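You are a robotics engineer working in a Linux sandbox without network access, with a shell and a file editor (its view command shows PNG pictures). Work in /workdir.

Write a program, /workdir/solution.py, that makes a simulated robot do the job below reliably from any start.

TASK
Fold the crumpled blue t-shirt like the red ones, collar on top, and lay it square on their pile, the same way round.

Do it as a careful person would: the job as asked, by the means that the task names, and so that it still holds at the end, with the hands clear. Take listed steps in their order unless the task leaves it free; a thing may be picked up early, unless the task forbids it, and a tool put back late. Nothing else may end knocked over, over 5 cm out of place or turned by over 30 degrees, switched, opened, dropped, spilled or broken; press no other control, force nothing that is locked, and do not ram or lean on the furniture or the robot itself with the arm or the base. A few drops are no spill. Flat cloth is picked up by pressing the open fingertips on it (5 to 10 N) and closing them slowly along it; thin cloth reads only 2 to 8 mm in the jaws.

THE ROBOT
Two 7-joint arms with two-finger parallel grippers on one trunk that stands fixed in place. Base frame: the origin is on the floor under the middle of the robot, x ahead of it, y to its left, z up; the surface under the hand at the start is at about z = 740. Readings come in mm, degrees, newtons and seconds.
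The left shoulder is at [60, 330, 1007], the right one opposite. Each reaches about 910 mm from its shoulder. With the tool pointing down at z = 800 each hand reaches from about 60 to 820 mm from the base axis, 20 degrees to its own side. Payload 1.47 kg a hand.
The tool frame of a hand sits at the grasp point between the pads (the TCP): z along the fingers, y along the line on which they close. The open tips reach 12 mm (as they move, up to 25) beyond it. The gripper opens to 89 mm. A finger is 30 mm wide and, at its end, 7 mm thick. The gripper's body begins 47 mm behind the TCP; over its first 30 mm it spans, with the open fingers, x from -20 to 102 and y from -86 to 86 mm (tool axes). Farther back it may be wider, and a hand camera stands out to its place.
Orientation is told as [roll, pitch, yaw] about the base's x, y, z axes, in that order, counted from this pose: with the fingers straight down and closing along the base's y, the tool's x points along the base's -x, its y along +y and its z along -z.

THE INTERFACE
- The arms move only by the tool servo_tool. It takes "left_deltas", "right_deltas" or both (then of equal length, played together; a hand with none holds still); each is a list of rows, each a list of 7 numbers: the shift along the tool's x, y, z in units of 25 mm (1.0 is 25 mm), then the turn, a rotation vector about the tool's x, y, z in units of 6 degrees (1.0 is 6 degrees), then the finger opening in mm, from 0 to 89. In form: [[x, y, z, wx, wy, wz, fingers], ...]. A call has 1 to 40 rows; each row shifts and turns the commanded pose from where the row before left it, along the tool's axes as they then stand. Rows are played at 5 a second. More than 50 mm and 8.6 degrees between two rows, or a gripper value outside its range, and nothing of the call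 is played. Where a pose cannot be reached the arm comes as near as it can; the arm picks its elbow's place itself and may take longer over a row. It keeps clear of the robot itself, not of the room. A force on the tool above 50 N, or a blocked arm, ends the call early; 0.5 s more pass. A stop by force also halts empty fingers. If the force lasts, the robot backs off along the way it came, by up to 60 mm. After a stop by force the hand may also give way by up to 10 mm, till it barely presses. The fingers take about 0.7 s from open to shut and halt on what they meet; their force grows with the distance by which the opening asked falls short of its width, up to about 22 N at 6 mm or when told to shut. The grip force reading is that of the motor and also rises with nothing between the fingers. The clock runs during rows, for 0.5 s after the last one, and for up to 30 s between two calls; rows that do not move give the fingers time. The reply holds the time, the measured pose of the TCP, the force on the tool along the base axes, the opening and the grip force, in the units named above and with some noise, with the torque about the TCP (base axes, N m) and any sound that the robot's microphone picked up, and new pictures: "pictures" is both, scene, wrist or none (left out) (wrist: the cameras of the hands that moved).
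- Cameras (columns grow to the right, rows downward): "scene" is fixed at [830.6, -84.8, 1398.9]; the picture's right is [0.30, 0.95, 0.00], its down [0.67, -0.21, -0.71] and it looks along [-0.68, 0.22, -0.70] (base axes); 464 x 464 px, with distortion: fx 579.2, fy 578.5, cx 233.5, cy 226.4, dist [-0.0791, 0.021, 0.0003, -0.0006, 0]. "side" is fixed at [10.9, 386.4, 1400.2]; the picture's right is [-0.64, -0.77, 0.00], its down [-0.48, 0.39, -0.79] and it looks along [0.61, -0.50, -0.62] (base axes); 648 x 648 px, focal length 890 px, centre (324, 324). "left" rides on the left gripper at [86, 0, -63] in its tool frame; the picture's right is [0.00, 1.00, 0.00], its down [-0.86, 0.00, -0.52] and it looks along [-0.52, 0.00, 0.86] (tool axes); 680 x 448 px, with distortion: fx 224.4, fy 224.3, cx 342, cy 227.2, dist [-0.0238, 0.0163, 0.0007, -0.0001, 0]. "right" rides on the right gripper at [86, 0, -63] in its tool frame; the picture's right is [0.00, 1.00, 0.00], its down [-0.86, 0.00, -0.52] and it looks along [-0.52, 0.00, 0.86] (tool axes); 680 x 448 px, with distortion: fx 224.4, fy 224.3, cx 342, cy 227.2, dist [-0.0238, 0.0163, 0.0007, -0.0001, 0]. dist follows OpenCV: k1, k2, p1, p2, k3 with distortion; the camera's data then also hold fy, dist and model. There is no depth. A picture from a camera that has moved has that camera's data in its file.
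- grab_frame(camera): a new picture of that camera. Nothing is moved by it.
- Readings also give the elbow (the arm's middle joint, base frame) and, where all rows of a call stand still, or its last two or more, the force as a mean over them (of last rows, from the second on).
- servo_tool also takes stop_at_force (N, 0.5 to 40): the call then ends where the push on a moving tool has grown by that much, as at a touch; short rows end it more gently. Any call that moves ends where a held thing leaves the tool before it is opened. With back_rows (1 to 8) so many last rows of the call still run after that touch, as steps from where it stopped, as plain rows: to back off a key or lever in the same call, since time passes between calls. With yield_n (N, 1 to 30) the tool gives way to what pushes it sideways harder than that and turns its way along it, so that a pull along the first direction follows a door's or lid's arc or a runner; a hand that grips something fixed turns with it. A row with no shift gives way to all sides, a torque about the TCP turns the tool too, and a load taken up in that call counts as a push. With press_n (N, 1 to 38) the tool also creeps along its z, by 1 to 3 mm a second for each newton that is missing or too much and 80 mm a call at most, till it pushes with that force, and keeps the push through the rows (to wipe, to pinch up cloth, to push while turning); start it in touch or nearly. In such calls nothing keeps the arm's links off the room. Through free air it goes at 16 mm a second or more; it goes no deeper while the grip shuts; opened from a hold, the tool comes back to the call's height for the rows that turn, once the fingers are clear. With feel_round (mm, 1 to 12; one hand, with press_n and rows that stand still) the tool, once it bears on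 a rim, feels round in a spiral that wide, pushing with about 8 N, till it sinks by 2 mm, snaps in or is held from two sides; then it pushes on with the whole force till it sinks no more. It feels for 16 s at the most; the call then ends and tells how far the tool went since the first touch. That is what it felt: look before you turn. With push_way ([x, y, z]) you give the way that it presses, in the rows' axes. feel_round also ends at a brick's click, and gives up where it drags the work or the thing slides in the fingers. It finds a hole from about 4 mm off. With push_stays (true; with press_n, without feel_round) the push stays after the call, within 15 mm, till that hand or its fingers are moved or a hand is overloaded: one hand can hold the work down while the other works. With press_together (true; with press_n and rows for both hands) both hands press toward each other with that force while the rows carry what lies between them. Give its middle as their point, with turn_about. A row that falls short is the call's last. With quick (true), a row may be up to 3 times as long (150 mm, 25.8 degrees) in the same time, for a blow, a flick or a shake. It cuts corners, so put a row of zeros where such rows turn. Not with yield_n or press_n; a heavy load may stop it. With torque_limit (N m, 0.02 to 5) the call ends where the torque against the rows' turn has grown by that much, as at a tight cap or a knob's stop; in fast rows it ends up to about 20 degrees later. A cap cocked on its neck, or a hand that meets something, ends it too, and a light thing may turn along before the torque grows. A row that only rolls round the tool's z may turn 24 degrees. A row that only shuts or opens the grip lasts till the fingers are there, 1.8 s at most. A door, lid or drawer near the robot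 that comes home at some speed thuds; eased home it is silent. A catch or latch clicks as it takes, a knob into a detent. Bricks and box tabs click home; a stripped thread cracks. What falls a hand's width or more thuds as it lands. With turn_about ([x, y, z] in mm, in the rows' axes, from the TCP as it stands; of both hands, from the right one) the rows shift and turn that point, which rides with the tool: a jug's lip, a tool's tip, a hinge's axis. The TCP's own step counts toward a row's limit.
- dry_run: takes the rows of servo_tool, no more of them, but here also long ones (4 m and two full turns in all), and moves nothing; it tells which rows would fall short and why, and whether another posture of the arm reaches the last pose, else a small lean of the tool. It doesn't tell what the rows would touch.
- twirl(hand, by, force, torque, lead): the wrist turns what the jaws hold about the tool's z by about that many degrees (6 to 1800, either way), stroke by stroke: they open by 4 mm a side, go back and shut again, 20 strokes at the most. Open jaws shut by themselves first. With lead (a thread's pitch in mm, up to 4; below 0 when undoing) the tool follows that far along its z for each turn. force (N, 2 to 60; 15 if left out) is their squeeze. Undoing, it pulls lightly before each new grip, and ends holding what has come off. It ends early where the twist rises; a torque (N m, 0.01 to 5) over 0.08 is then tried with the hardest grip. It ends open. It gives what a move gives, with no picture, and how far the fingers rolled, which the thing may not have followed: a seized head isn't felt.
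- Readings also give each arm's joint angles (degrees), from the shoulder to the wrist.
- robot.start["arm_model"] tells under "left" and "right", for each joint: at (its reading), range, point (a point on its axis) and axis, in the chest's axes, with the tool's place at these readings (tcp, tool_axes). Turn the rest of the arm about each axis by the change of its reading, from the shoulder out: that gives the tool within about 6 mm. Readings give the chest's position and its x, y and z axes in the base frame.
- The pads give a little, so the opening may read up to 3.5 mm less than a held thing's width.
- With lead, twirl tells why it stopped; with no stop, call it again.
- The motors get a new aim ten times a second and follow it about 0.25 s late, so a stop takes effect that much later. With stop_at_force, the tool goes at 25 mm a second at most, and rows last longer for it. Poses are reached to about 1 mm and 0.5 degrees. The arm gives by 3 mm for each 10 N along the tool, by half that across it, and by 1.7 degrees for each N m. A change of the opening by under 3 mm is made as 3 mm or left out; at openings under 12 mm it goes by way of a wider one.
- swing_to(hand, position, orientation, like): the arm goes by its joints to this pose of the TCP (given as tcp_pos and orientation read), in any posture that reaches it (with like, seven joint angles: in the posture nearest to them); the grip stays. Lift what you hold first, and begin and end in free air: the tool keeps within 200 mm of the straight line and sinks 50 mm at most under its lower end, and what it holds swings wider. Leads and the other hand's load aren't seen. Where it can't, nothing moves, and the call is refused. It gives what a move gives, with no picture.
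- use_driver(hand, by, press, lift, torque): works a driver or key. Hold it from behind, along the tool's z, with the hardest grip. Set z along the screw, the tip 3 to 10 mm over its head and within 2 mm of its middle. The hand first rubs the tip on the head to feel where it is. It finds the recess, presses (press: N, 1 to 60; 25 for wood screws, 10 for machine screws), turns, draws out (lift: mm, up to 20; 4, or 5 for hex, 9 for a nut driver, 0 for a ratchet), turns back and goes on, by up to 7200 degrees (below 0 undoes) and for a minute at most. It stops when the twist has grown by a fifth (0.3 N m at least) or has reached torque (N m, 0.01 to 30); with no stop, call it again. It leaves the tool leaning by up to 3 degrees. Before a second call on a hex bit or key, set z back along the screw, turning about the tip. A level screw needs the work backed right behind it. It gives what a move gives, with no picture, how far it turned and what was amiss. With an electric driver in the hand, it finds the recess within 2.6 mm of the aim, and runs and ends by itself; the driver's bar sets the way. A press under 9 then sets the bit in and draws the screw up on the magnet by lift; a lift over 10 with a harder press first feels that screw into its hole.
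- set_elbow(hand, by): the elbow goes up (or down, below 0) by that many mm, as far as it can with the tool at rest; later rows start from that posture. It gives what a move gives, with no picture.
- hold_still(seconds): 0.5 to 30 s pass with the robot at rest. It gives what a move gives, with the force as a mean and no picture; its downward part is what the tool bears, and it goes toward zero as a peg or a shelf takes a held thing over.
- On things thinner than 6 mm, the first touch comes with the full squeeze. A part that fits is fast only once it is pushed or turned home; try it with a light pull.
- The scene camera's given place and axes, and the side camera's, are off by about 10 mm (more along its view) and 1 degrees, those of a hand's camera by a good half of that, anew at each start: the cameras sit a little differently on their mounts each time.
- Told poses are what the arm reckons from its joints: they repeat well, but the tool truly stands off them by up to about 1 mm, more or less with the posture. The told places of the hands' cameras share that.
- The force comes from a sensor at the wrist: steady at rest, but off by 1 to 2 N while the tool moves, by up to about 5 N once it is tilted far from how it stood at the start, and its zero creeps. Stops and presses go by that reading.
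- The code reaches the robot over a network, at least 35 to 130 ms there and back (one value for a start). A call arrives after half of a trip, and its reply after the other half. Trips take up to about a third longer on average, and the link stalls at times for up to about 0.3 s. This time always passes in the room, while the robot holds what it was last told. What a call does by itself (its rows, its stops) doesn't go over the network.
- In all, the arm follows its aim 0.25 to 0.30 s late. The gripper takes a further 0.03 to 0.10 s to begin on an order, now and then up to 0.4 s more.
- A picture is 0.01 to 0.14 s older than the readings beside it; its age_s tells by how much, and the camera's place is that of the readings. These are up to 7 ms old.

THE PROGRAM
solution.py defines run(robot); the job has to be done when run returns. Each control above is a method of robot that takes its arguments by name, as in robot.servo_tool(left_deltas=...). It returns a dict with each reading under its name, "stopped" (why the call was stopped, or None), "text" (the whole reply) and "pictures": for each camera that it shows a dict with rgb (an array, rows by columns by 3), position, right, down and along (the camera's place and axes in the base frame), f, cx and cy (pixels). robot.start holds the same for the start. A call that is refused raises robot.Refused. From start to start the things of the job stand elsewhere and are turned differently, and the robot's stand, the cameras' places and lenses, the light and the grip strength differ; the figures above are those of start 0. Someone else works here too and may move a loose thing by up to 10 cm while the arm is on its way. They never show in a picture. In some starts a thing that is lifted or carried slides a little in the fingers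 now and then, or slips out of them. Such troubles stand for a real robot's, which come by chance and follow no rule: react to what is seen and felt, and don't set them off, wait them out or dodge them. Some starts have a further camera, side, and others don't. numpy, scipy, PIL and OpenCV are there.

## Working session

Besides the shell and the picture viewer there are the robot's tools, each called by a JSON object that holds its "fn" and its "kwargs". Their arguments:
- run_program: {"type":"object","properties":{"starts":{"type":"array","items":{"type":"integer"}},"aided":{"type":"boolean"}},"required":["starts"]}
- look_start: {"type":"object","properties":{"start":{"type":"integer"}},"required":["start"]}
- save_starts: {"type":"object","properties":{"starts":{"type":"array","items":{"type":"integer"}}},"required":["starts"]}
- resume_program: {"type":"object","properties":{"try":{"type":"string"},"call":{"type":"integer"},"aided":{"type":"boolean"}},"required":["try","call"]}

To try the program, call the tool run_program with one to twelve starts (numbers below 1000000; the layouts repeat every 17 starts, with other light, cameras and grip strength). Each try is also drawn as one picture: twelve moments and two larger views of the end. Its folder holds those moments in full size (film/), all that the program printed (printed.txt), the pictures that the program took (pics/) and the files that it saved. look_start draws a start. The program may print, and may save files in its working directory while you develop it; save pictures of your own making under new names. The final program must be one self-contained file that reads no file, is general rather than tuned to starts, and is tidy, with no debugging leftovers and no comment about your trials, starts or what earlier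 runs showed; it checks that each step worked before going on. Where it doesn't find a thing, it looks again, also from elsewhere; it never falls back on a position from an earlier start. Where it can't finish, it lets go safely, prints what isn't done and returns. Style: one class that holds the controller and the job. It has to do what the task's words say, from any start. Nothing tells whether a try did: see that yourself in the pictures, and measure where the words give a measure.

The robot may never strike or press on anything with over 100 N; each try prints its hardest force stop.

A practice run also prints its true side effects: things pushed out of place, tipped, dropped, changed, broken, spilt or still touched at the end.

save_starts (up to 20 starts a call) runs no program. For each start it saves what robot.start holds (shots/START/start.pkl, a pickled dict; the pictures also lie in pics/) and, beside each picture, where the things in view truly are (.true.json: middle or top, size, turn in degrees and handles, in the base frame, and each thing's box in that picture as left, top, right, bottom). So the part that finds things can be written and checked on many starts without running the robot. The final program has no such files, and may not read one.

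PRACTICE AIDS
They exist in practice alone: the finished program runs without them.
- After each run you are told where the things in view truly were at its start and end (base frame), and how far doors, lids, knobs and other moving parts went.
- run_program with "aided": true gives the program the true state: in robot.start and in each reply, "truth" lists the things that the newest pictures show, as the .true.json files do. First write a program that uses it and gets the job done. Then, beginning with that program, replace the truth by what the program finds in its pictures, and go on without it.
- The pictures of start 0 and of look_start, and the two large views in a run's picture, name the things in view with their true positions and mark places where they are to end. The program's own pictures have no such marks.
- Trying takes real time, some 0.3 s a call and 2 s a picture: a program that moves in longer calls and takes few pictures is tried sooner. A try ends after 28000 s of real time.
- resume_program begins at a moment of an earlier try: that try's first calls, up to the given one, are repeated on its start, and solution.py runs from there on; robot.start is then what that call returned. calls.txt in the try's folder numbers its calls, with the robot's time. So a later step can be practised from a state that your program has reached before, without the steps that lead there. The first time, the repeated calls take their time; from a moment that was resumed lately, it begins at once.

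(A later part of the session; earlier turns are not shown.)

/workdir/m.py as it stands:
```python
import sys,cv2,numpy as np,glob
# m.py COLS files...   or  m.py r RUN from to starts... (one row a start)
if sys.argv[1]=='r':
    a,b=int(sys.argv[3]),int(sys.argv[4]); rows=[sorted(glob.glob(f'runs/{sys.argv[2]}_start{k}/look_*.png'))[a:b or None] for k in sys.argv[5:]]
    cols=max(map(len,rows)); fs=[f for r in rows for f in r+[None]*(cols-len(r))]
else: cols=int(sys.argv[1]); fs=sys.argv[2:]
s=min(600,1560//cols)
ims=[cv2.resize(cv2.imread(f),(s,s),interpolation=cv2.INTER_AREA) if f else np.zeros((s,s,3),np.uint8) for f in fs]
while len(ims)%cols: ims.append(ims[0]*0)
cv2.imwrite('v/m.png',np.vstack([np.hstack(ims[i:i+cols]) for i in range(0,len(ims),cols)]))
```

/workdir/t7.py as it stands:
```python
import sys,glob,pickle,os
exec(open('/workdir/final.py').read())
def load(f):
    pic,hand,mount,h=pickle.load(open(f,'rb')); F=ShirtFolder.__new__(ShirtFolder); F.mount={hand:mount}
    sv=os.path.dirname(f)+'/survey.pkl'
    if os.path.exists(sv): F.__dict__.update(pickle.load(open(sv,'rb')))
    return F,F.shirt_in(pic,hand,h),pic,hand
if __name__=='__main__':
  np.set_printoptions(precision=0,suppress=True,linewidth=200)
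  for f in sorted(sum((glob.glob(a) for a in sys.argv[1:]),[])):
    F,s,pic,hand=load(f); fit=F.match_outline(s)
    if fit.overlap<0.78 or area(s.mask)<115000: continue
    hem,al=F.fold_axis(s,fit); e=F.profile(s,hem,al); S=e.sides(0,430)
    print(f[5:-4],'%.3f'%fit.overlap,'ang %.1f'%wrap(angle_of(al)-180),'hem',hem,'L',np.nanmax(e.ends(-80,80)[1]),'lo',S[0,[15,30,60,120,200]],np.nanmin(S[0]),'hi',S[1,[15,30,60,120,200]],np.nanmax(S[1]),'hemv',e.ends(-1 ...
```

View /workdir/v/m.png

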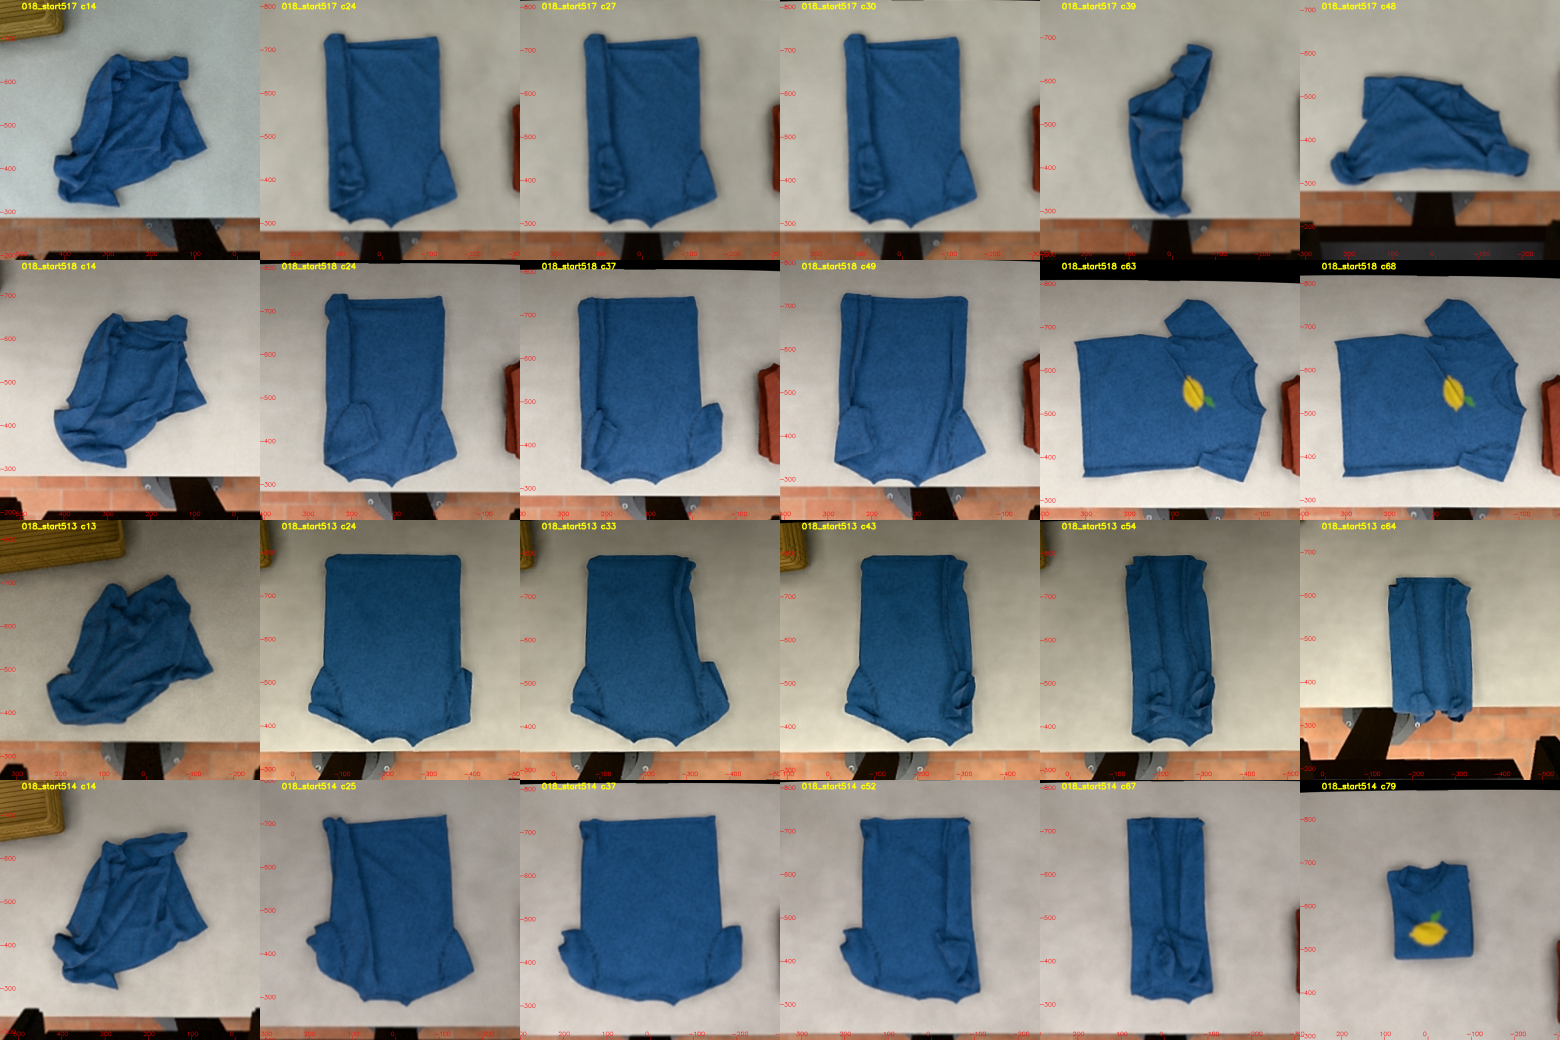

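```bash
cd /workdir && awk '/= shirt 24 /,/= shirt 39 /' runs/018_start517/log.txt | cut -c1-230 | grep -v "TRUTH\|  J "; echo ======; awk '/= shirt 54 /,/= shirt 64 /' runs/018_start513/log.txt | cut -c1-260| grep -v "TRUTH\|  J "; echo =====;  awk '/= shirt 63 /,/>> trail/' runs/018_start518/log.txt | cut -c1-260| grep -v "TRUTH\|  J "; grep -h "force\|!!" runs/018_start512/log.txt | cut -c1-400
```

```text
  = shirt 24 (centre=517,-6.49 face_up=False whole=True) area 108912.0
  = match_outline (overlap=0.746 hem=731,-5.17 along=-0.998,0.0586)
  = lies_ready False
  = match_outline (overlap=0.746 hem=731,-5.17 along=-0.998,0.0586)
  = match_outline (overlap=0.746 hem=731,-5.17 along=-0.998,0.0586)
>> lay_by_edge [] 
>> pinch [l:(edge=485,134 out=-0.998,0.0586) r:(edge=327,-107 out=-0.998,0.0586)] 
25 t=71.0 re=1249 n7 l 483,135,842 o4,0,-94 F0,-0,-0 w48.5| r 325,-106,843 o-3,0,86 F-0,-0,0 w48.5| 
  = find_edge None
26 t=73.6 re=1252 n6 l 400,370,1025 o-0,-0,-180 F0,0,-0 w88.4| r 461,-7,1188 o0,14,-180 F-0,-0,-0 w88.4| 
  = print_in (centre=416,-385 angle=-87.8 area=3.34e+03)
  = shirt 27 (centre=518,-6.24 face_up=False whole=True) area 109112.0
  = match_outline (overlap=0.747 hem=731,-3.9 along=-0.999,0.0547)
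  = lies_ready False
  = match_outline (overlap=0.747 hem=731,-3.9 along=-0.999,0.0547)
  = match_outline (overlap=0.747 hem=731,-3.9 along=-0.999,0.0547)
>> lay_by_edge [] 
>> pinch [l:(edge=481,135 out=-0.999,0.0547) r:(edge=329,-107 out=-0.999,0.0547)] 
28 t=77.2 re=1259 n7 l 480,134,841 o4,-0,-93 F0,0,-0 w48.5| r 326,-107,841 o-4,0,87 F-0,0,-0 w48.5| 
  = find_edge None
29 t=79.2 re=1262 n6 l 400,370,1025 o0,0,-180 F0,-0,-0 w88.4| r 461,-6,1188 o0,14,-180 F-0,-0,-0 w88.4| 
  = print_in (centre=416,-385 angle=-88.1 area=3.37e+03)
  = shirt 30 (centre=518,-6.47 face_up=False whole=True) area 108960.0
  = match_outline (overlap=0.746 hem=731,-3.71 along=-0.998,0.0561)
  = lies_ready False
  = match_outline (overlap=0.746 hem=731,-3.71 along=-0.998,0.0561)
>> fetch [] 
31 t=82.6 re=1267 n6 l 708,108,865 o-0,-0,161 F-0,-0,0 w55.5| r 398,-370,1024 o-0,0,180 F-0,-0,-0 w88.4| 
32 t=87.7 re=1286 n11 l 709,108,768 o0,0,161 F0,-0,2 w55.5| stopped in row 11 (left hand): the force
33 t=91.7 re=1334 n9 l 709,106,770 o0,0,161 F-0,-2,8 w6.3| 
>> trail [left] 
34 t=93.7 re=1360 n3 r 398,-370,1025 o-0,0,180 F-0,0,-0 w88.8| 
35 t=97.2 re=1400 n10 l 699,110,1181 o0,24,161 F0,-0,-0 w5.9| r 400,-370,1025 o-0,0,180 F-1,-0,-0 w88.8| 
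36 t=101.2 re=1444 n17 l 337,1,789 o0,0,130 F0,-0,0 w5.9| 
37 t=102.8 re=1458 n4 l 337,0,859 o0,0,130 F-0,-0,-0 w40.0| 
38 t=104.5 re=1460 n5 l 400,371,1025 o0,0,-180 F-0,0,0 w88.8| r 465,2,1187 o0,14,-180 F-0,0,-0 w88.8| 
  = print_in (centre=416,-384 angle=-87.7 area=3.35e+03)
  = shirt 39 (centre=485,13.5 face_up=False whole=True) area 41124.0
======
  = shirt 54 (centre=582,-229 face_up=False whole=True) area 76872.0
  = match_outline (overlap=0.53 hem=384,-149 along=0.907,-0.422)
  = lies_ready False
  = strip_frame [795,-217 -0.998,-0.0581]
>> pinch [l:(edge=369,-161 out=-0.998,-0.0581) r:(edge=374,-312 out=-0.998,-0.0581) 55] 
55 t=136.4 re=1661 n7 l 379,-161,843 o3,-4,-87 F-0,0,0 w54.8| r 387,-309,842 o-3,-4,94 F-0,-0,0 w54.8| 
  = find_edge 369,-161
  = find_edge 370,-312
56 t=139.2 re=1684 n7 l 378,-162,765 o3,-4,-87 F0,1,2 w54.8| r 381,-309,766 o-3,-4,94 F-0,-0,2 w55.2| 
57 t=140.0 re=1694 n1 l 378,-162,765 o3,-4,-87 F0,1,4 w54.8| r 382,-309,765 o-4,-4,94 F-1,0,4 w55.2| 
58 t=147.0 re=1788 n6 l 405,-162,770 o3,-4,-86 F0,0,6 w7.3| r 409,-307,769 o-4,-4,94 F-2,0,8 w6.8| 
59 t=150.5 re=1842 n16 l 252,-164,780 o-0,-8,-86 F-0,-0,0 w5.9| r 265,-322,782 o-0,-8,94 F-0,0,-0 w4.4|  !!right hand out of reach, approached as far as the arm can: row 6 (row 6: joint 1, 4 at its end (1 is at the shoulder); short by 10.0 mm and 0.0 degrees)
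  = fold_in_half None
60 t=152.7 re=1866 n4 l 252,-164,851 o-0,-8,-86 F-0,0,0 w40.0| r 265,-323,852 o-0,-8,94 F-0,0,-0 w39.6| 
61 t=154.5 re=1879 n6 l 400,138,1025 o1,0,180 F-0,0,0 w88.9| r 398,-604,1024 o-0,0,180 F-0,-0,0 w88.9| 
63 t=160.2 re=1887 n5 l 401,138,1024 o-0,-0,-180 F-0,0,0 w88.9| r 524,-235,1188 o-0,14,-180 F-0,0,-0 w88.9| 
  = print_in (centre=475,-733 angle=-88 area=3.12e+03)
  = shirt 64 (centre=480,-242 face_up=False whole=True) area 57780.0
=====
  = shirt 63 (centre=535,105 face_up=True whole=True) area 134976.0
  = match_outline (overlap=0.908 hem=502,320 along=0.155,-0.988)
  = lies_ready False
  = match_outline (overlap=0.908 hem=502,320 along=0.155,-0.988)
  = match_outline (overlap=0.908 hem=502,320 along=0.155,-0.988)
>> lay_by_hem [] 
>> pinch [l:(edge=665,323 out=0.589,0.808) r:(edge=356,300 out=-0.808,0.589) 54] 
64 t=170.3 re=1958 n12 l 658,383,921 o-3,-0,-27 F-0,1,-0 w53.6| r 355,230,907 o-3,0,54 F0,-0,1 w54.0|  !!left hand out of reach, approached as far as the arm can: row 11 (row 11: joint 7 at its end (1 is at the shoulder); short by 19.0 mm and 10.0 degrees)
65 t=173.2 re=1961 n11 l 399,492,1025 o-0,0,-180 F0,-0,0 w88.7| r 399,-247,1023 o-0,0,-180 F0,-0,1 w88.7| 
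67 t=178.3 re=1967 n5 l 478,104,1188 o-0,14,180 F0,0,-0 w88.4| r 400,-247,1025 o0,0,180 F0,0,0 w88.7| 
  = print_in (centre=417,-239 angle=-88 area=3.26e+03)
  = shirt 68 (centre=535,104 face_up=True whole=True) area 135004.0
  = match_outline (overlap=0.909 hem=502,320 along=0.153,-0.988)
  = lies_ready False
  = match_outline (overlap=0.909 hem=502,320 along=0.153,-0.988)
  = match_outline (overlap=0.909 hem=502,320 along=0.153,-0.988)
>> lay_by_hem [] 
>> pinch [l:(edge=665,323 out=0.591,0.807) r:(edge=355,301 out=-0.807,0.591) 54] 
69 t=183.1 re=1976 n12 l 658,382,923 o-3,-0,-26 F-0,0,0 w53.6| r 356,232,910 o-3,0,54 F-0,0,1 w54.0|  !!left hand out of reach, approached as far as the arm can: row 11 (row 11: joint 7 at its end (1 is at the shoulder); short by 20.0 mm and 10.0 degrees)
70 t=185.9 re=1979 n11 l 399,492,1023 o0,0,-180 F0,0,0 w88.4| r 400,-247,1021 o-1,0,-180 F0,0,0 w88.7| 
72 t=191.8 re=1985 n5 l 479,107,1189 o-0,14,180 F-0,0,0 w88.4| r 400,-247,1024 o-0,-0,180 F-0,0,1 w88.7| 
  = print_in (centre=417,-238 angle=-88.7 area=3.24e+03)
  = shirt 73 (centre=534,105 face_up=True whole=True) area 134912.0
  = match_outline (overlap=0.91 hem=502,320 along=0.154,-0.988)
  = lies_ready False
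  = match_outline (overlap=0.91 hem=502,320 along=0.154,-0.988)
>> fetch [] 
74 t=194.1 re=1989 n5 l 379,276,864 o0,0,170 F-0,0,0 w55.6| r 400,-247,1024 o0,0,180 F-0,0,1 w88.7| 
75 t=199.1 re=2001 n11 l 381,275,765 o0,0,171 F-0,0,2 w55.6| stopped in row 11 (left hand): the force
76 t=207.2 re=2116 n9 l 382,275,767 o0,0,170 F-1,-1,8 w5.9| 
>> trail [left] 
10 t=25.9 re=600 n34 l 434,161,1244 o0,-0,151 F0,-1,-0 w3.6| r 532,-113,1244 o-0,8,-150 F-1,1,-0 w4.0| stopped in row 12 (left hand): the force
21 t=59.5 re=1151 n16 l 367,167,1236 o-0,-0,170 F0,-1,-0 w2.8| r 364,-116,1234 o-0,0,-170 F-0,1,-0 w2.8| stopped in row 13 (left hand): the force
56 t=143.3 re=1738 n6 l 318,85,768 o3,-4,-89 F-1,0,5 w27.6| r 332,-68,768 o-4,-4,91 F-1,-0,3 w27.6| stopped in row 3 (left hand): the force on the tool passed its limit at 50 N (the readings are from after the stop); the commanded pose is now the measured one
```

```bash
cd /workdir && python3 g.py 018 1 511 512 514 516 517 518 519 521 524 525 526 513
```

```text
(no output)
```

View /workdir/v/m.png

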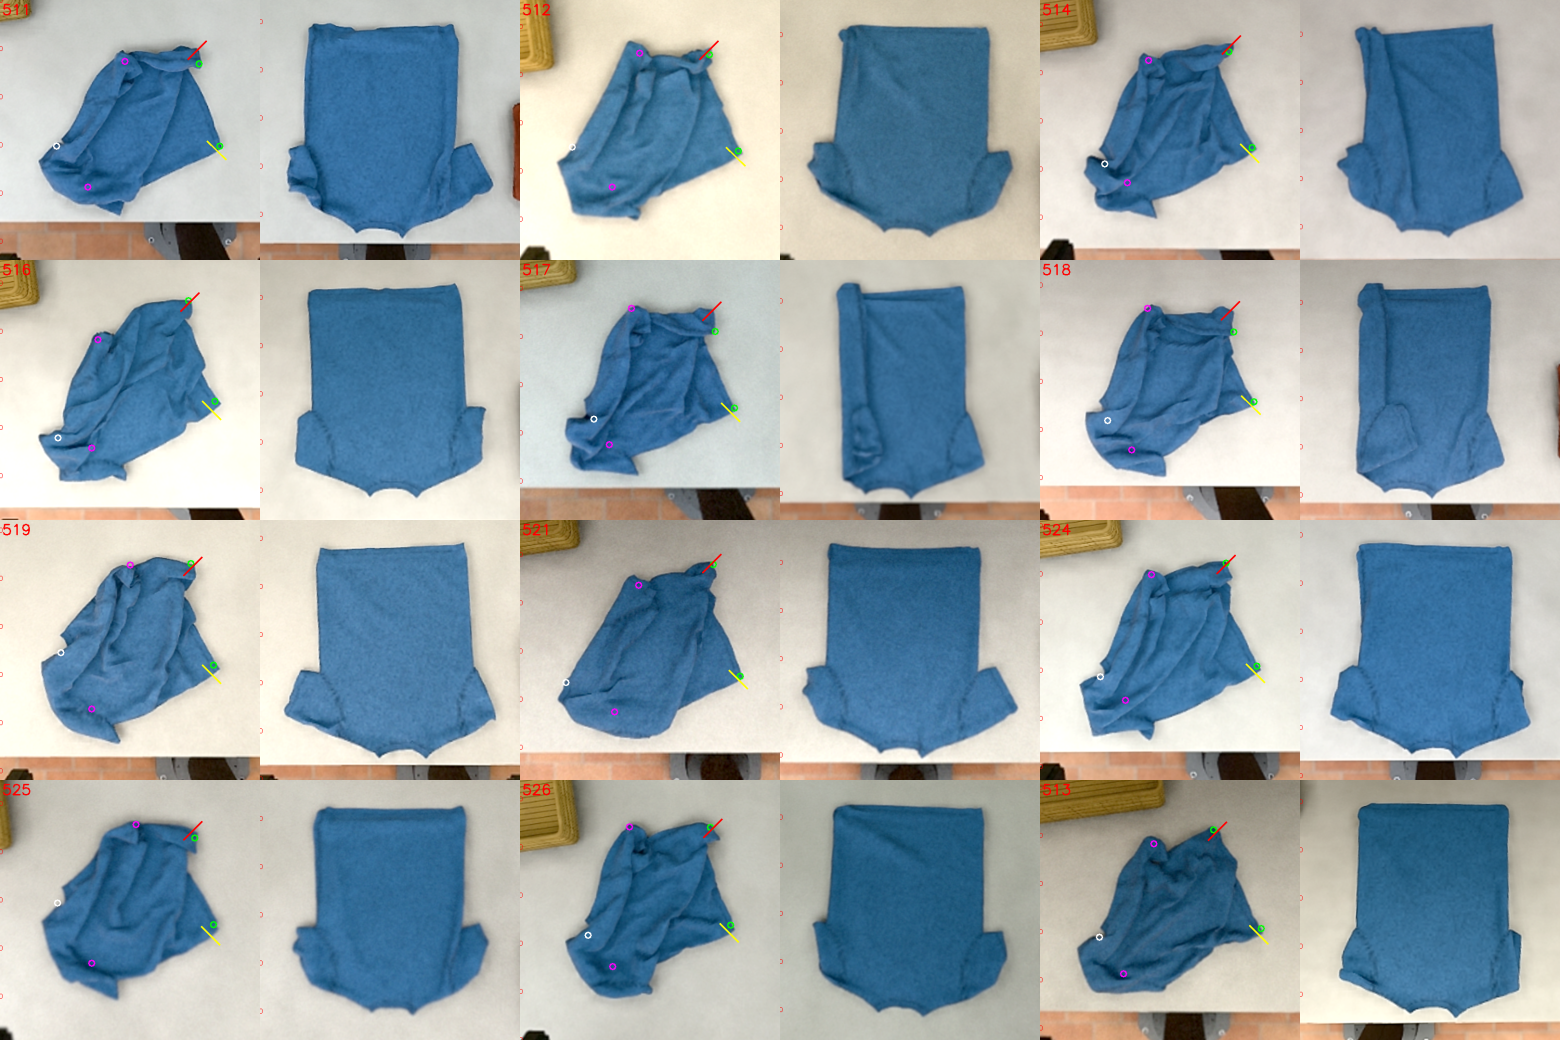

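```bash
cd /workdir && R=runs/018_start; python3 m.py 6 ${R}511/look_{063,074,085,096}.png ${R}513/look_064.png $(ls ${R}513/look_*.png | tail -n +8 | head -1) ${R}519/look_{070,080,089,099,108}.png $(ls ${R}513/look_*.png | tail -n +9 | head -1) ${R}521/look_{072,084,095,105}.png $(ls ${R}513/look_*.png | tail -n +10 | head -2)  ${R}525/look_{062,077,087,099,111}.png $(ls ${R}513/look_*.png | tail -1); for s in 511 519 521 525 513; do echo == $s; awk '/>> lay_on_pile|fold_in_half None/,0' ${R}$s/log.txt | grep -E "^>>|= shirt|overlap|!!|stopped" | uniq | cut -c1-150 | sed 's/face_up=//; s/whole=True//' | grep -v "the force$"; done
```

```text
== 511
>> lay_on_pile [1,0.0187] l:False
  = shirt 63 (centre=583,16.9 True ) area 42444.0
>> lay_by_edge [] 
>> pinch [l:(edge=682,93.9 out=0.998,0.0635) r:(edge=691,-45.8 out=0.998,0.0635)] 
70 t=193.9 re=2297 n20 l 605,104,1222 o14,-7,-88 F-0,-1,-0 w2.4| r 606,-59,1223 o-18,-8,94 F0,2,0 w2.4| stopped in row 4 (left hand): the force 
  = shirt 74 (centre=598,21.3 False ) area 86976.0
  = match_outline (overlap=0.603 hem=801,-76.6 along=-0.9,0.436)
>> lay_by_tips [False] 
>> pinch [l:(edge=582,178 out=-0.151,0.989) r:(edge=829,75.3 out=0.971,0.239)] 
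  = shirt 85 (centre=548,22.8 False ) area 114700.0
  = match_outline (overlap=0.791 hem=459,-195 along=0.394,0.919)
>> lay_by_hem [] 
>> pinch [l:(edge=657,-145 out=0.372,-0.928) r:(edge=368,-145 out=-0.928,-0.372) 54] 
92 t=259.6 re=2954 n11 l 428,173,1233 o0,0,170 F0,-1,-0 w2.0| r 431,-127,1234 o0,0,-170 F0,1,0 w3.6| stopped in row 10 (right hand): the forc
  = shirt 96 (centre=608,27.5 True ) area 109904.0
  = match_outline (overlap=0.761 hem=811,29.5 along=-1,0.00309)
>> lay_by_tips [True] 
>> pinch [l:(edge=458,156 out=-1,0.00309) r:(edge=424,-94.3 out=-1,0.00309)] 
>> trail [right] 
== 519
>> lay_on_pile [0.999,0.0386] l:False
  = shirt 68 (centre=574,222 True ) area 40204.0
>> lay_by_edge [] 
>> pinch [l:(edge=671,294 out=1,-0.00136) r:(edge=687,154 out=1,-0.00136)] 
  = shirt 70 (centre=574,221 True ) area 41696.0
  = match_outline (overlap=0.287 hem=357,221 along=1,0)
>> lay_by_tips [True] 
>> pinch [l:(edge=474,304 out=-0.817,0.577) r:(edge=685,134 out=0.796,-0.605)] 
  = shirt 80 (centre=480,331 True ) area 42956.0
  = match_outline (overlap=0.301 hem=263,331 along=1,0)
>> lay_by_tips [True] 
>> pinch [l:(edge=653,302 out=0.991,-0.131) r:(edge=363,248 out=-0.868,-0.496)] 
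85 t=211.6 re=2741 n31 l 598,365,1245 o-1,12,180 F-1,-2,-1 w4.0| r 492,78,1247 o0,26,-135 F0,1,0 w3.6| stopped in row 11 (right hand): the forc
  = shirt 89 (centre=551,282 True ) area 69288.0
  = match_outline (overlap=0.482 hem=353,371 along=0.914,-0.407)
>> lay_by_tips [False] 
>> pinch [l:(edge=414,231 out=-0.934,-0.358) r:(edge=602,114 out=0.3,-0.954)] 
95 t=240.7 re=3050 n35 l 518,319,1243 o0,0,177 F0,-1,-0 w3.6| r 574,122,1244 o-0,36,-138 F0,1,-0 w4.0| stopped in row 5 (left hand): the force 
  = shirt 99 (centre=588,232 True ) area 99480.0
  = match_outline (overlap=0.696 hem=768,103 along=-0.824,0.566)
>> lay_by_tips [False] 
>> pinch [l:(edge=834,210 out=0.995,-0.0971) r:(edge=658,92.8 out=0.368,-0.93)] 
104 t=269.2 re=3316 n35 l 586,328,1246 o-0,10,177 F-0,-2,-0 w2.3| r 504,114,1248 o0,30,-134 F0,2,-0 w4.0| stopped in row 7 (left hand): the force 
  = shirt 108 (centre=555,185 False ) area 91112.0
  = match_outline (overlap=0.637 hem=336,186 along=0.998,-0.0567)
>> lay_by_hem [] 
>> pinch [l:(edge=698,352 out=0.707,0.707) r:(edge=666,24.4 out=0.707,-0.707) 54] 
== 521
>> lay_on_pile [1,-0.0204] l:False
  = shirt 72 (centre=584,-1.68 True ) area 39260.0
>> lay_by_edge [] 
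>> pinch [l:(edge=677,76.9 out=0.998,0.062) r:(edge=693,-62.4 out=0.998,0.062)] 
  = shirt 84 (centre=639,-14.2 False ) area 90920.0
  = match_outline (overlap=0.636 hem=841,-114 along=-0.898,0.44)
>> lay_by_tips [False] 
>> pinch [l:(edge=798,-108 out=0.771,-0.637) r:(edge=478,-142 out=-0.752,-0.659)] 
89 t=244.9 re=2828 n22 l 761,-95,856 o-5,48,168 F0,-0,0 w2.0| r 503,-125,838 o-4,0,131 F-0,0,-0 w3.2|  !!right hand out of reach, approached as far as
>> trail [left] 
90 t=247.0 re=2846 n7 r 502,-126,913 o-4,0,131 F-0,-0,-0 w0.0|  !!right hand out of reach, approached as far as the arm can: row 5 (row 5: the arm wou
  = shirt 95 (centre=595,29.1 False ) area 49200.0
  = match_outline (overlap=0.342 hem=378,29.1 along=1,0)
>> lay_by_tips [True] 
>> pinch [l:(edge=744,114 out=0.914,0.405) r:(edge=404,19.6 out=-0.997,-0.0796)] 
101 t=280.8 re=3179 n27 l 653,172,1246 o0,22,160 F-1,-1,0 w4.5| r 534,-172,1247 o-0,10,-157 F-1,1,0 w2.8| stopped in row 13 (right hand): the forc
  = shirt 105 (centre=537,8.28 False ) area 64484.0
  = match_outline (overlap=0.448 hem=584,211 along=-0.283,-0.959)
>> lay_by_hem [] 
>> pinch [l:(edge=562,172 out=0.707,0.707) r:(edge=623,-147 out=0.707,-0.707) 54] 
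== 525
>> lay_on_pile [0.995,0.0956] l:False
  = shirt 62 (centre=591,88.9 True ) area 38548.0
>> lay_by_edge [] 
>> pinch [l:(edge=696,162 out=0.999,0.0359) r:(edge=689,21.2 out=0.999,0.0359)] 
69 t=182.1 re=2048 n19 l 543,157,1223 o2,-1,-91 F0,-2,0 w2.7| r 538,2,1222 o-13,3,139 F-0,2,-1 w6.0| stopped in row 3 (left hand): the force 
70 t=183.3 re=2072 n18 l 543,158,1223 o2,-1,-91 F-0,-3,0 w2.7| r 539,1,1222 o-14,3,139 F0,3,-0 w6.0| stopped in row 3 (left hand): the force 
71 t=184.4 re=2099 n18 l 542,159,1224 o2,-1,-91 F-0,-3,0 w2.7| r 538,-2,1223 o-14,3,139 F0,3,-1 w5.1| stopped in row 3 (left hand): the force 
  = shirt 77 (centre=442,80.2 False ) area 61804.0
  = match_outline (overlap=0.43 hem=631,-59.3 along=-0.821,0.571)
>> lay_by_tips [False] 
>> pinch [l:(edge=303,-6.93 out=-0.814,-0.581) r:(edge=587,-37.6 out=0.782,-0.623)] 
  = shirt 87 (centre=426,105 False ) area 67244.0
  = match_outline (overlap=0.467 hem=255,-70.3 along=0.669,0.743)
>> lay_by_hem [] 
>> pinch [l:(edge=456,264 out=0.707,0.707) r:(edge=475,-51.4 out=0.707,-0.707) 54] 
  = shirt 99 (centre=599,99 False ) area 69892.0
  = match_outline (overlap=0.489 hem=722,-106 along=-0.477,0.879)
>> lay_by_tips [False] 
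>> pinch [l:(edge=415,148 out=-0.972,0.237) r:(edge=586,-140 out=-0.0781,-0.997)] 
  = shirt 111 (centre=466,87.8 False ) area 96460.0
  = match_outline (overlap=0.637 hem=510,-92.9 along=-0.268,0.964)
>> lay_by_hem [] 
>> pinch [l:(edge=540,248 out=0.707,0.707) r:(edge=640,-47.9 out=0.707,-0.707) 54] 
== 513
  = shirt 64 (centre=480,-242 False ) area 57780.0
  = match_outline (overlap=0.402 hem=263,-242 along=1,0)
>> lay_by_tips [True] 
>> pinch [l:(edge=641,-168 out=0.904,0.427) r:(edge=313,-309 out=-0.93,-0.368)] 
  = shirt 75 (centre=624,74.5 True ) area 54420.0
  = match_outline (overlap=0.38 hem=407,74.5 along=1,0)
>> lay_by_tips [True] 
>> pinch [l:(edge=423,180 out=-0.89,0.456) r:(edge=803,73.9 out=0.996,-0.0925)] 
  = shirt 78 (centre=620,73.6 True ) area 52956.0
  = match_outline (overlap=0.368 hem=403,73.6 along=1,0)
>> lay_by_tips [True] 
>> pinch [l:(edge=423,178 out=-0.888,0.46) r:(edge=796,71.1 out=0.994,-0.112)] 
  = shirt 81 (centre=621,74.1 True ) area 53404.0
  = match_outline (overlap=0.373 hem=404,74.1 along=1,0)
>> fetch [] 
>> trail [left] 
  = shirt 90 (centre=578,-260 False ) area 46608.0
  = match_outline (overlap=0.324 hem=403,-133 along=0.809,-0.588)
>> lay_by_tips [True] 
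>> pinch [l:(edge=370,-212 out=-0.972,0.234) r:(edge=780,-247 out=0.998,0.0608)] 
96 t=261.1 re=2954 n21 l 462,11,1247 o0,20,137 F0,-1,0 w3.3| r 632,-468,1247 o1,20,175 F-1,2,-0 w3.3| stopped in row 21 (right hand): the forc
  = shirt 100 (centre=506,-247 False ) area 80920.0
  = match_outline (overlap=0.556 hem=312,-92.9 along=0.739,-0.673)
>> lay_by_hem [] 
>> pinch [l:(edge=666,-154 out=0.707,0.707) r:(edge=597,-367 out=0.707,-0.707) 54] 
```

View /workdir/v/m.png

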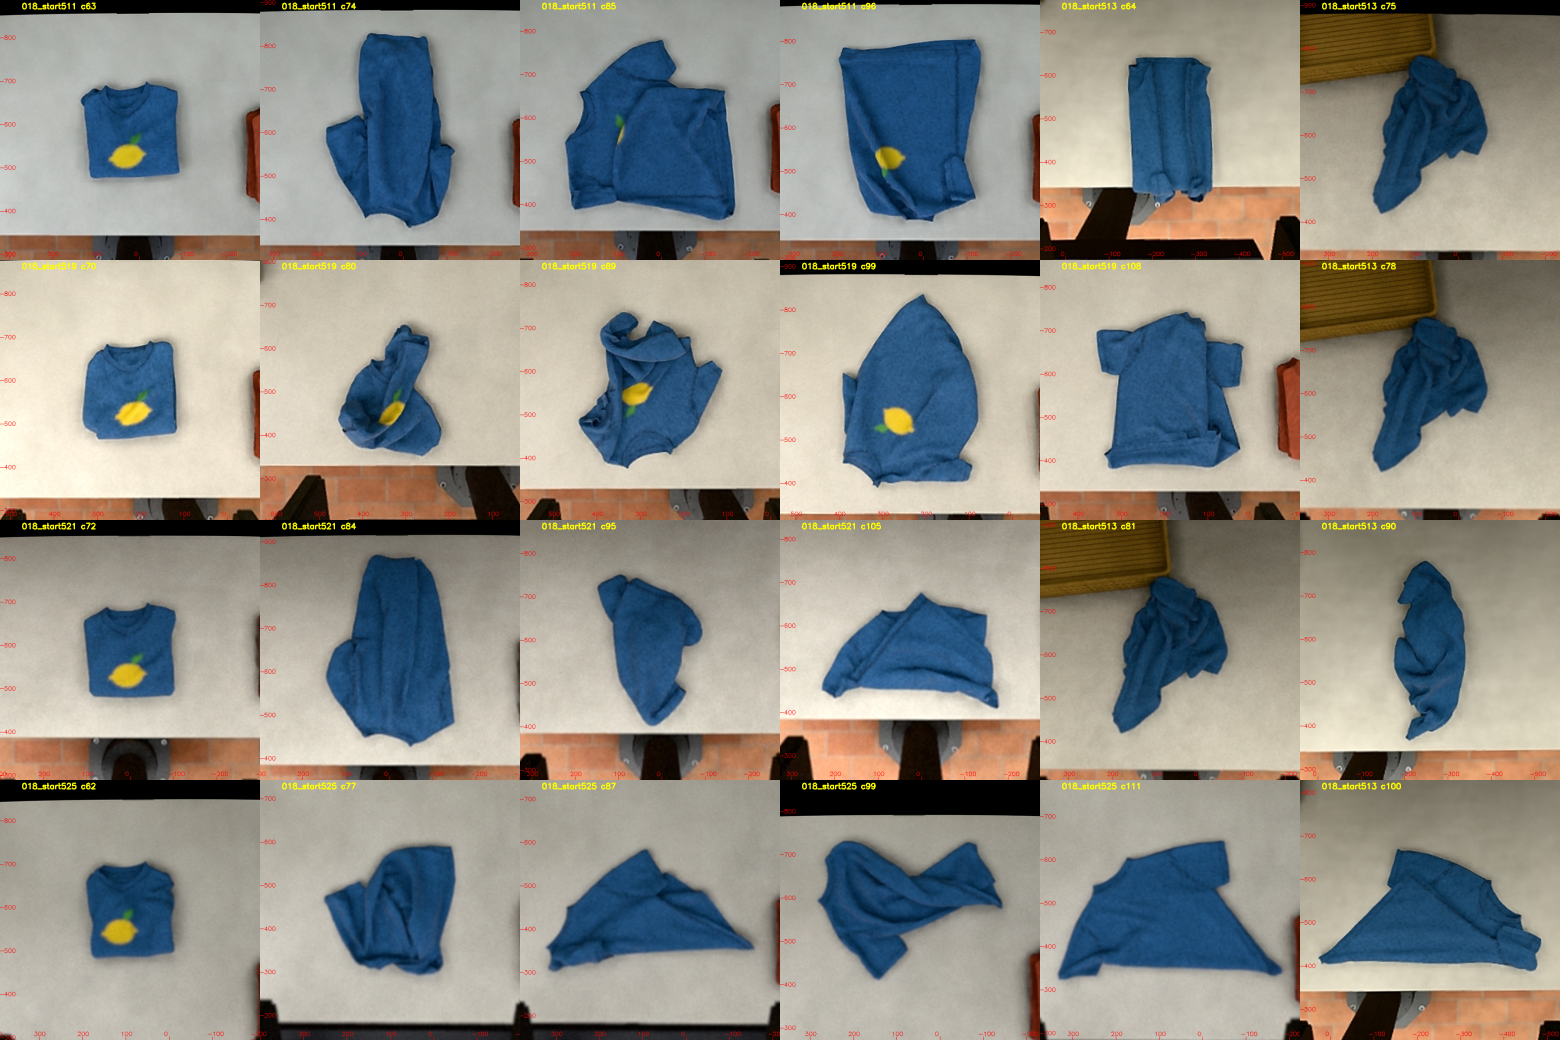

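```bash
cd /workdir && awk '/>> lay_on_pile/,0' runs/018_start524/log.txt | cut -c1-220 | grep -v "  J \|print_in"; for s in 512 514 516 526; do awk '/>> lay_on_pile/,0' runs/018_start$s/log.txt | grep "t=" | grep -E "w[0-9]{1,2}\.[0-9]\| r.* w([0-9]|1[0-9])\.[0-9]" | cut -c1-150; echo; done; grep "^89 \|^90 " runs/018_start521/log.txt; cat f.py; ls runs/018_start524/c07*.jpg
```

```text
>> lay_on_pile [0.999,-0.0413] l:False
61 t=166.7 re=2139 n6 l 402,370,1025 o0,-0,180 F0,0,0 w88.7| r 495,-16,1188 o0,14,180 F-0,0,0 w88.4| 
  = shirt 62 (centre=566,-21.2 face_up=True whole=True) area 36476.0
   TRUTH [[664, -17, 755], [648, -67, 759], [620, -94, 749], [564, -19, 748], [669, -17, 759]] 0.26 777.0
  = strip_frame [463,-17.8 0.999,-0.0376]
  = untidiness 12.9
63 t=169.5 re=2144 n5 l 400,370,1025 o0,-0,180 F0,-0,0 w88.7| r 470,-442,1187 o-0,14,-180 F0,0,0 w88.4| 
  = pile_in (centre=524,-443 angle=1.82e-14 length=216 width=178)
>> pinch [l:(edge=599,67.1 out=0.0376,0.999) r:(edge=593,-114 out=-0.0376,-0.999)] w:64
65 t=172.4 re=2153 n6 l 601,66,847 o13,-0,178 F0,-0,0 w64.1| r 592,-112,846 o-14,0,178 F-0,1,0 w63.5| 
  = find_edge 599,65.1
  = find_edge 592,-115
66 t=175.2 re=2189 n7 l 599,62,769 o14,0,178 F0,-0,0 w64.1| r 593,-112,770 o-14,0,178 F0,0,1 w63.5| 
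67 t=176.1 re=2205 n1 l 598,61,768 o14,0,178 F0,0,1 w64.1| r 593,-112,769 o-14,0,178 F0,0,1 w63.5| 
68 t=176.9 re=2224 n1 l 598,61,768 o14,0,178 F-0,-0,2 w64.1| r 593,-112,768 o-14,0,178 F-0,0,3 w63.5| 
69 t=177.7 re=2244 n1 l 598,61,768 o13,0,178 F-1,0,4 w64.4| r 593,-112,768 o-13,0,178 F0,1,3 w63.5| 
70 t=179.9 re=2329 n6 l 600,28,770 o14,1,178 F0,0,12 w7.9| r 596,-80,772 o-14,1,178 F-1,-2,14 w6.8| 
71 t=182.8 re=2414 n11 l 490,44,1031 o30,8,180 F0,-1,-1 w6.8| r 487,-88,1032 o-30,8,176 F-0,-0,-0 w6.5| 
72 t=186.4 re=2493 n11 l 351,-380,1034 o31,13,-176 F0,-2,-1 w6.8| r 352,-510,1033 o-31,13,176 F0,0,0 w6.5| 
73 t=190.2 re=2601 n11 l 548,-374,819 o46,16,-173 F0,-2,0 w6.8| r 551,-511,821 o-30,8,178 F-0,0,0 w6.5| 
74 t=191.8 re=2635 n5 l 548,-319,878 o46,16,-173 F0,-2,-1 w23.9| r 551,-566,881 o-30,8,178 F0,0,-0 w24.5| 
75 t=195.1 re=2639 n8 l 402,369,1025 o0,0,180 F0,-0,0 w88.7| r 400,-370,1024 o0,0,180 F0,0,-0 w88.7| 
77 t=202.1 re=2647 n3 l 400,370,1025 o-0,0,180 F-0,-0,-0 w88.7| r 468,-441,1187 o0,14,-180 F0,0,-0 w88.7| 
  = shirt 78 (centre=518,-442 face_up=True whole=True) area 36368.0
   TRUTH [[577, -385, 783], [416, -372, 781], [578, -513, 784], [509, -439, 791], [618, -423, 783]] 0.26 831.0
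  = untidiness 14.9
  = lies_on_pile True
END 202.1
81 t=195.7 re=2250 n6 l 645,65,771 o14,1,176 F0,2,12 w8.4| r 639,-47,771 o-14,1,177 F0,-0,11 w8.0| 
82 t=198.7 re=2349 n11 l 529,84,1032 o30,8,178 F-0,-1,-0 w7.6| r 522,-54,1032 o-30,8,174 F-1,-0,-0 w7.6| 
83 t=202.4 re=2440 n11 l 243,-276,1034 o31,14,-177 F-1,-1,-0 w7.6| r 245,-414,1034 o-31,13,176 F-1,-1,-0 w7.6| 
84 t=206.1 re=2550 n10 l 402,-278,821 o30,8,-178 F-0,0,-1 w7.6| r 404,-412,822 o-30,8,178 F-2,-1,-0 w7.6| 

88 t=223.4 re=2580 n6 l 619,43,770 o14,1,-175 F1,-0,12 w9.3| r 630,-65,771 o-14,1,-175 F-1,-1,14 w8.1| 
89 t=226.2 re=2655 n11 l 500,48,1031 o30,8,-173 F0,-0,-0 w9.3| r 511,-88,1031 o-30,8,-178 F1,1,0 w7.5| 
90 t=229.2 re=2723 n11 l 244,-330,1036 o31,13,-176 F0,-0,-1 w9.3| r 246,-467,1032 o-31,13,177 F0,1,-0 w7.5| 
91 t=232.2 re=2787 n11 l 454,-331,823 o30,8,-178 F-0,0,-0 w9.3| r 456,-466,821 o-30,8,178 F-0,1,1 w7.5| 

74 t=175.2 re=2098 n6 l 617,72,770 o14,0,-179 F0,2,10 w8.1| r 619,-36,771 o-14,1,-179 F1,1,12 w9.2| 
75 t=178.1 re=2239 n11 l 504,81,1032 o30,8,-177 F0,0,-1 w7.3| r 507,-52,1033 o-30,8,179 F-0,0,0 w8.4| 
76 t=181.6 re=2351 n10 l 251,-271,1034 o30,13,-176 F0,0,-1 w7.3| r 250,-405,1032 o-31,13,176 F-0,0,-0 w8.4| 
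77 t=184.5 re=2444 n11 l 455,-272,822 o30,8,-178 F0,0,0 w7.3| r 454,-404,821 o-30,8,178 F-1,-0,1 w8.4| 

78 t=184.7 re=2154 n6 l 624,69,771 o14,1,-180 F-0,1,11 w7.1| r 624,-47,770 o-14,1,-179 F-0,-2,11 w8.5| 
79 t=187.6 re=2271 n11 l 502,80,1032 o30,8,-177 F-1,0,-0 w6.5| r 503,-61,1033 o-30,8,178 F-0,0,-0 w7.5| 
80 t=191.2 re=2373 n11 l 245,-315,1033 o31,14,-176 F0,-0,-0 w6.5| r 244,-456,1032 o-31,13,176 F-0,0,-0 w7.5| 
81 t=195.0 re=2475 n11 l 406,-318,821 o30,8,-178 F0,0,0 w6.5| r 407,-458,822 o-30,8,178 F-0,0,-0 w7.5| 

89 t=244.9 re=2828 n22 l 761,-95,856 o-5,48,168 F0,-0,0 w2.0| r 503,-125,838 o-4,0,131 F-0,0,-0 w3.2|  !!right hand out of reach, approached as far as the arm can: row 3 (row 3: the arm would meet the other arm; short by 15.0 mm and 0.0 degrees)
90 t=247.0 re=2846 n7 r 502,-126,913 o-4,0,131 F-0,-0,-0 w0.0|  !!right hand out of reach, approached as far as the arm can: row 5 (row 5: the arm would meet the other arm; short by 37.0 mm and 0.0 degrees)
# f.py COLS files... : full wrist pictures
import sys,cv2,numpy as np
cols=int(sys.argv[1]); W=1560//cols; ims=[]
for f in sys.argv[2:]:
    im=cv2.imread(f)[60:400,110:570]; im=np.clip(255*(im/255.)**0.7*1.1,0,255).astype(np.uint8); im=cv2.resize(im,(W,W*340//460),interpolation=cv2.INTER_CUBIC)
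    cv2.putText(im,f.split('start')[-1][:-4],(4,16),0,0.55,(0,0,255),2); ims.append(im)
while len(ims)%cols: ims.append(ims[0]*0)
cv2.imwrite('v/m.png',np.vstack([np.hstack(ims[i:i+cols]) for i in range(0,len(ims),cols)]))
runs/018_start524/c070_le.jpg
runs/018_start524/c070_ri.jpg
runs/018_start524/c071_le.jpg
runs/018_start524/c071_ri.jpg
runs/018_start524/c072_le.jpg
runs/018_start524/c072_ri.jpg
runs/018_start524/c073_le.jpg
runs/018_start524/c073_ri.jpg
```

```bash
cd /workdir && R=runs/018_start; python3 f.py 4 ${R}524/c07{0,1,2,3}_le.jpg ${R}524/c07{0,1,2,3}_ri.jpg ${R}526/c0{78,79,80,81}_le.jpg ${R}516/c07{4,5,6,7}_le.jpg; grep TRUTH ${R}5{12,14,16,26}/log.txt | awk -F: '{a[$1]=b[$1]; b[$1]=$2} END{for(k in a) print k,a[k],b[k]}'
```

```text
runs/018_start512/log.txt    TRUTH [[671, 40, 754], [675, -25, 755], [611, -66, 754], [590, 35, 755], [702, 28, 742]] 0.27 778.0    TRUTH [[450, -315, 790], [443, -371, 794], [388, -417, 796], [355, -323, 798], [469, -318, 783]] 0.26 819.0
runs/018_start526/log.txt    TRUTH [[664, 21, 751], [663, -13, 753], [606, -30, 749], [564, 61, 749], [691, 13, 750]] 0.27 777.0    TRUTH [[458, -380, 790], [451, -410, 790], [391, -426, 791], [353, -344, 790], [481, -387, 793]] 0.27 819.0
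runs/018_start516/log.txt    TRUTH [[672, 15, 756], [668, -11, 753], [606, -61, 755], [512, 88, 767], [681, 44, 748]] 0.26 781.0    TRUTH [[514, -346, 788], [507, -370, 791], [444, -418, 799], [349, -267, 807], [518, -315, 785]] 0.25 822.0
runs/018_start514/log.txt    TRUTH [[667, 19, 752], [667, -49, 749], [609, -93, 748], [587, 9, 747], [691, 11, 742]] 0.28 774.0    TRUTH [[509, -366, 792], [502, -440, 789], [441, -475, 796], [427, -376, 789], [531, -386, 783]] 0.27 817.0
```

View /workdir/v/m.png

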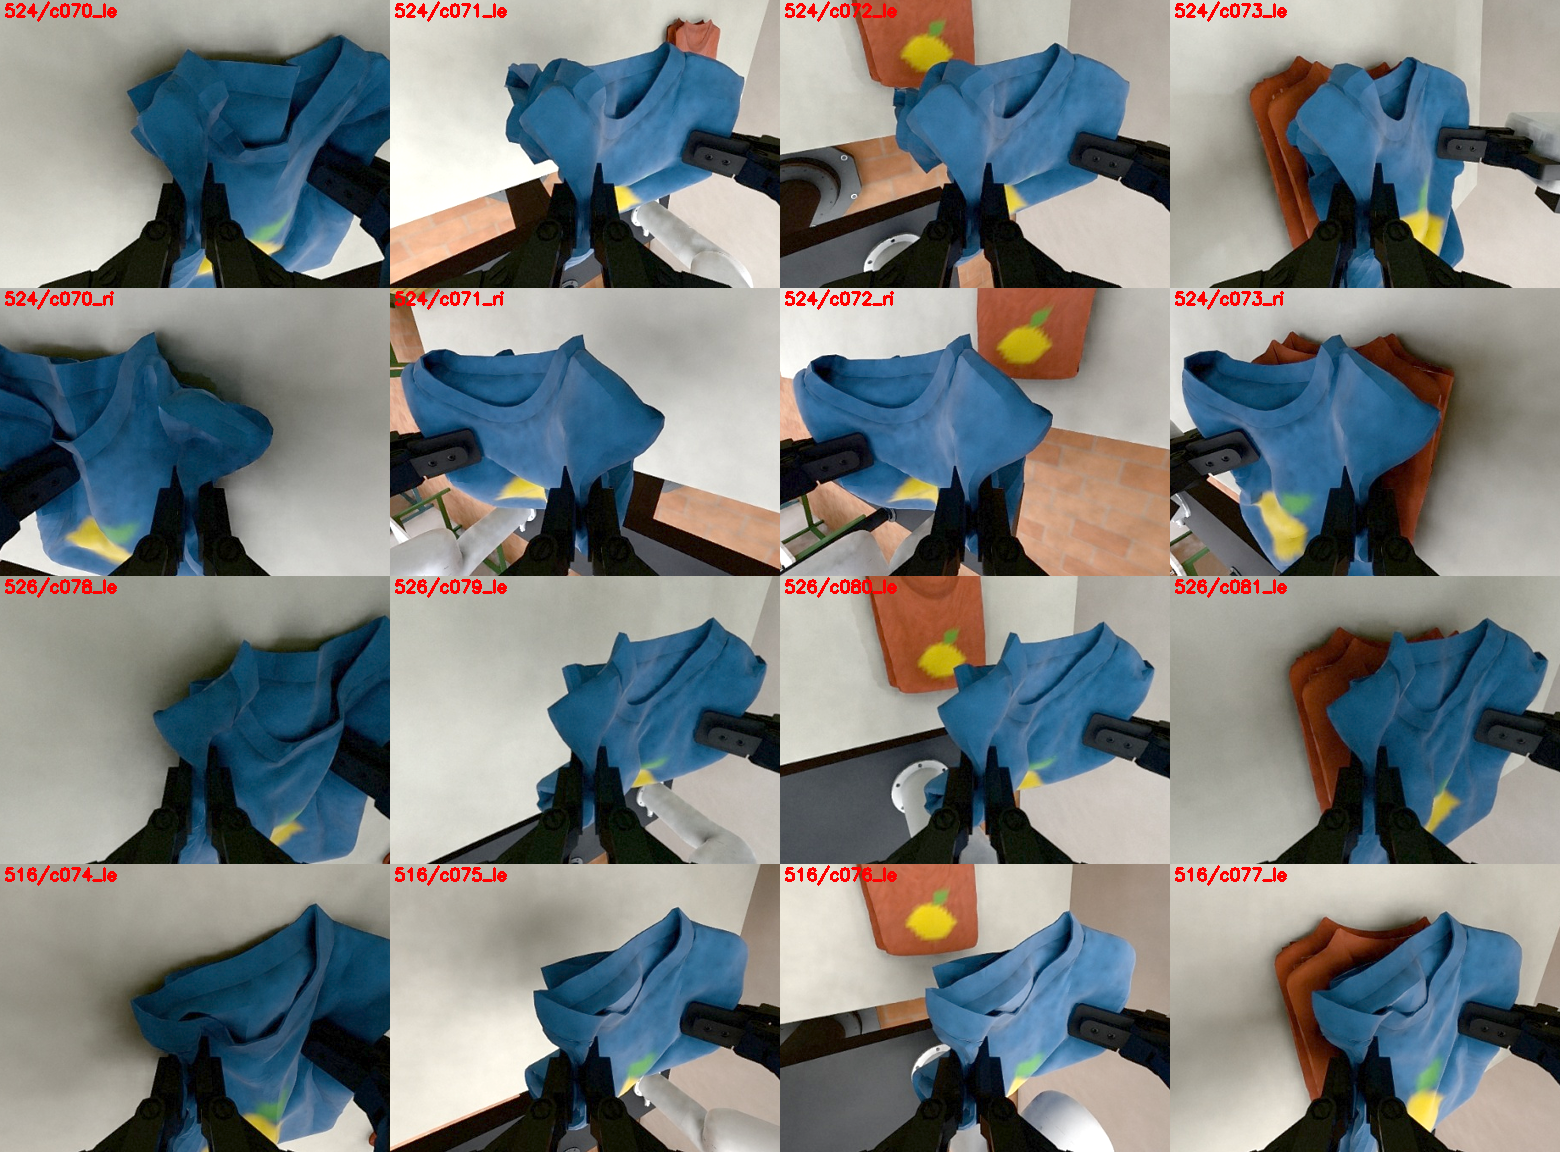

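```bash
cd /workdir && python3 o.py 018 524 526 512 516; grep -h "hem_end" runs/018_start5*/log.txt | tr '\n' ' '; for s in 511 512 513 514 516 517 518 519 521 524 525 526; do grep -m1 "stopped in row.*the force" runs/018_start$s/log.txt | python3 -c "
import sys,re,numpy as np
l=sys.stdin.read(); p=[np.array(m.split(','),float) for m in re.findall(r'[lr] (-?\d+,-?\d+,\d+) o',l)]; print(int(np.linalg.norm(p[0]-p[1])),end=' ')"; done
```

```text
  = hem_end 642,21.3   = hem_end 651,10.6   = hem_end 654,-4.94   = hem_end 651,14.8   = hem_end 657,219   = hem_end 650,-2.67   = hem_end 645,-20.4   = hem_end 653,91   = hem_end 647,7.49 284 290 282 242 276 281 280 299 279 279 Traceback (most recent call last):
  File "<string>", line 3, in <module>
    l=sys.stdin.read(); p=[np.array(m.split(','),float) for m in re.findall(r'[lr] (-?\d+,-?\d+,\d+) o',l)]; print(int(np.linalg.norm(p[0]-p[1])),end=' ')
                                                                                                                                      ~^^^
IndexError: list index out of range
Traceback (most recent call last):
  File "<string>", line 3, in <module>
    l=sys.stdin.read(); p=[np.array(m.split(','),float) for m in re.findall(r'[lr] (-?\d+,-?\d+,\d+) o',l)]; print(int(np.linalg.norm(p[0]-p[1])),end=' ')
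                                                                                                                                      ~^^^
IndexError: list index out of range
```

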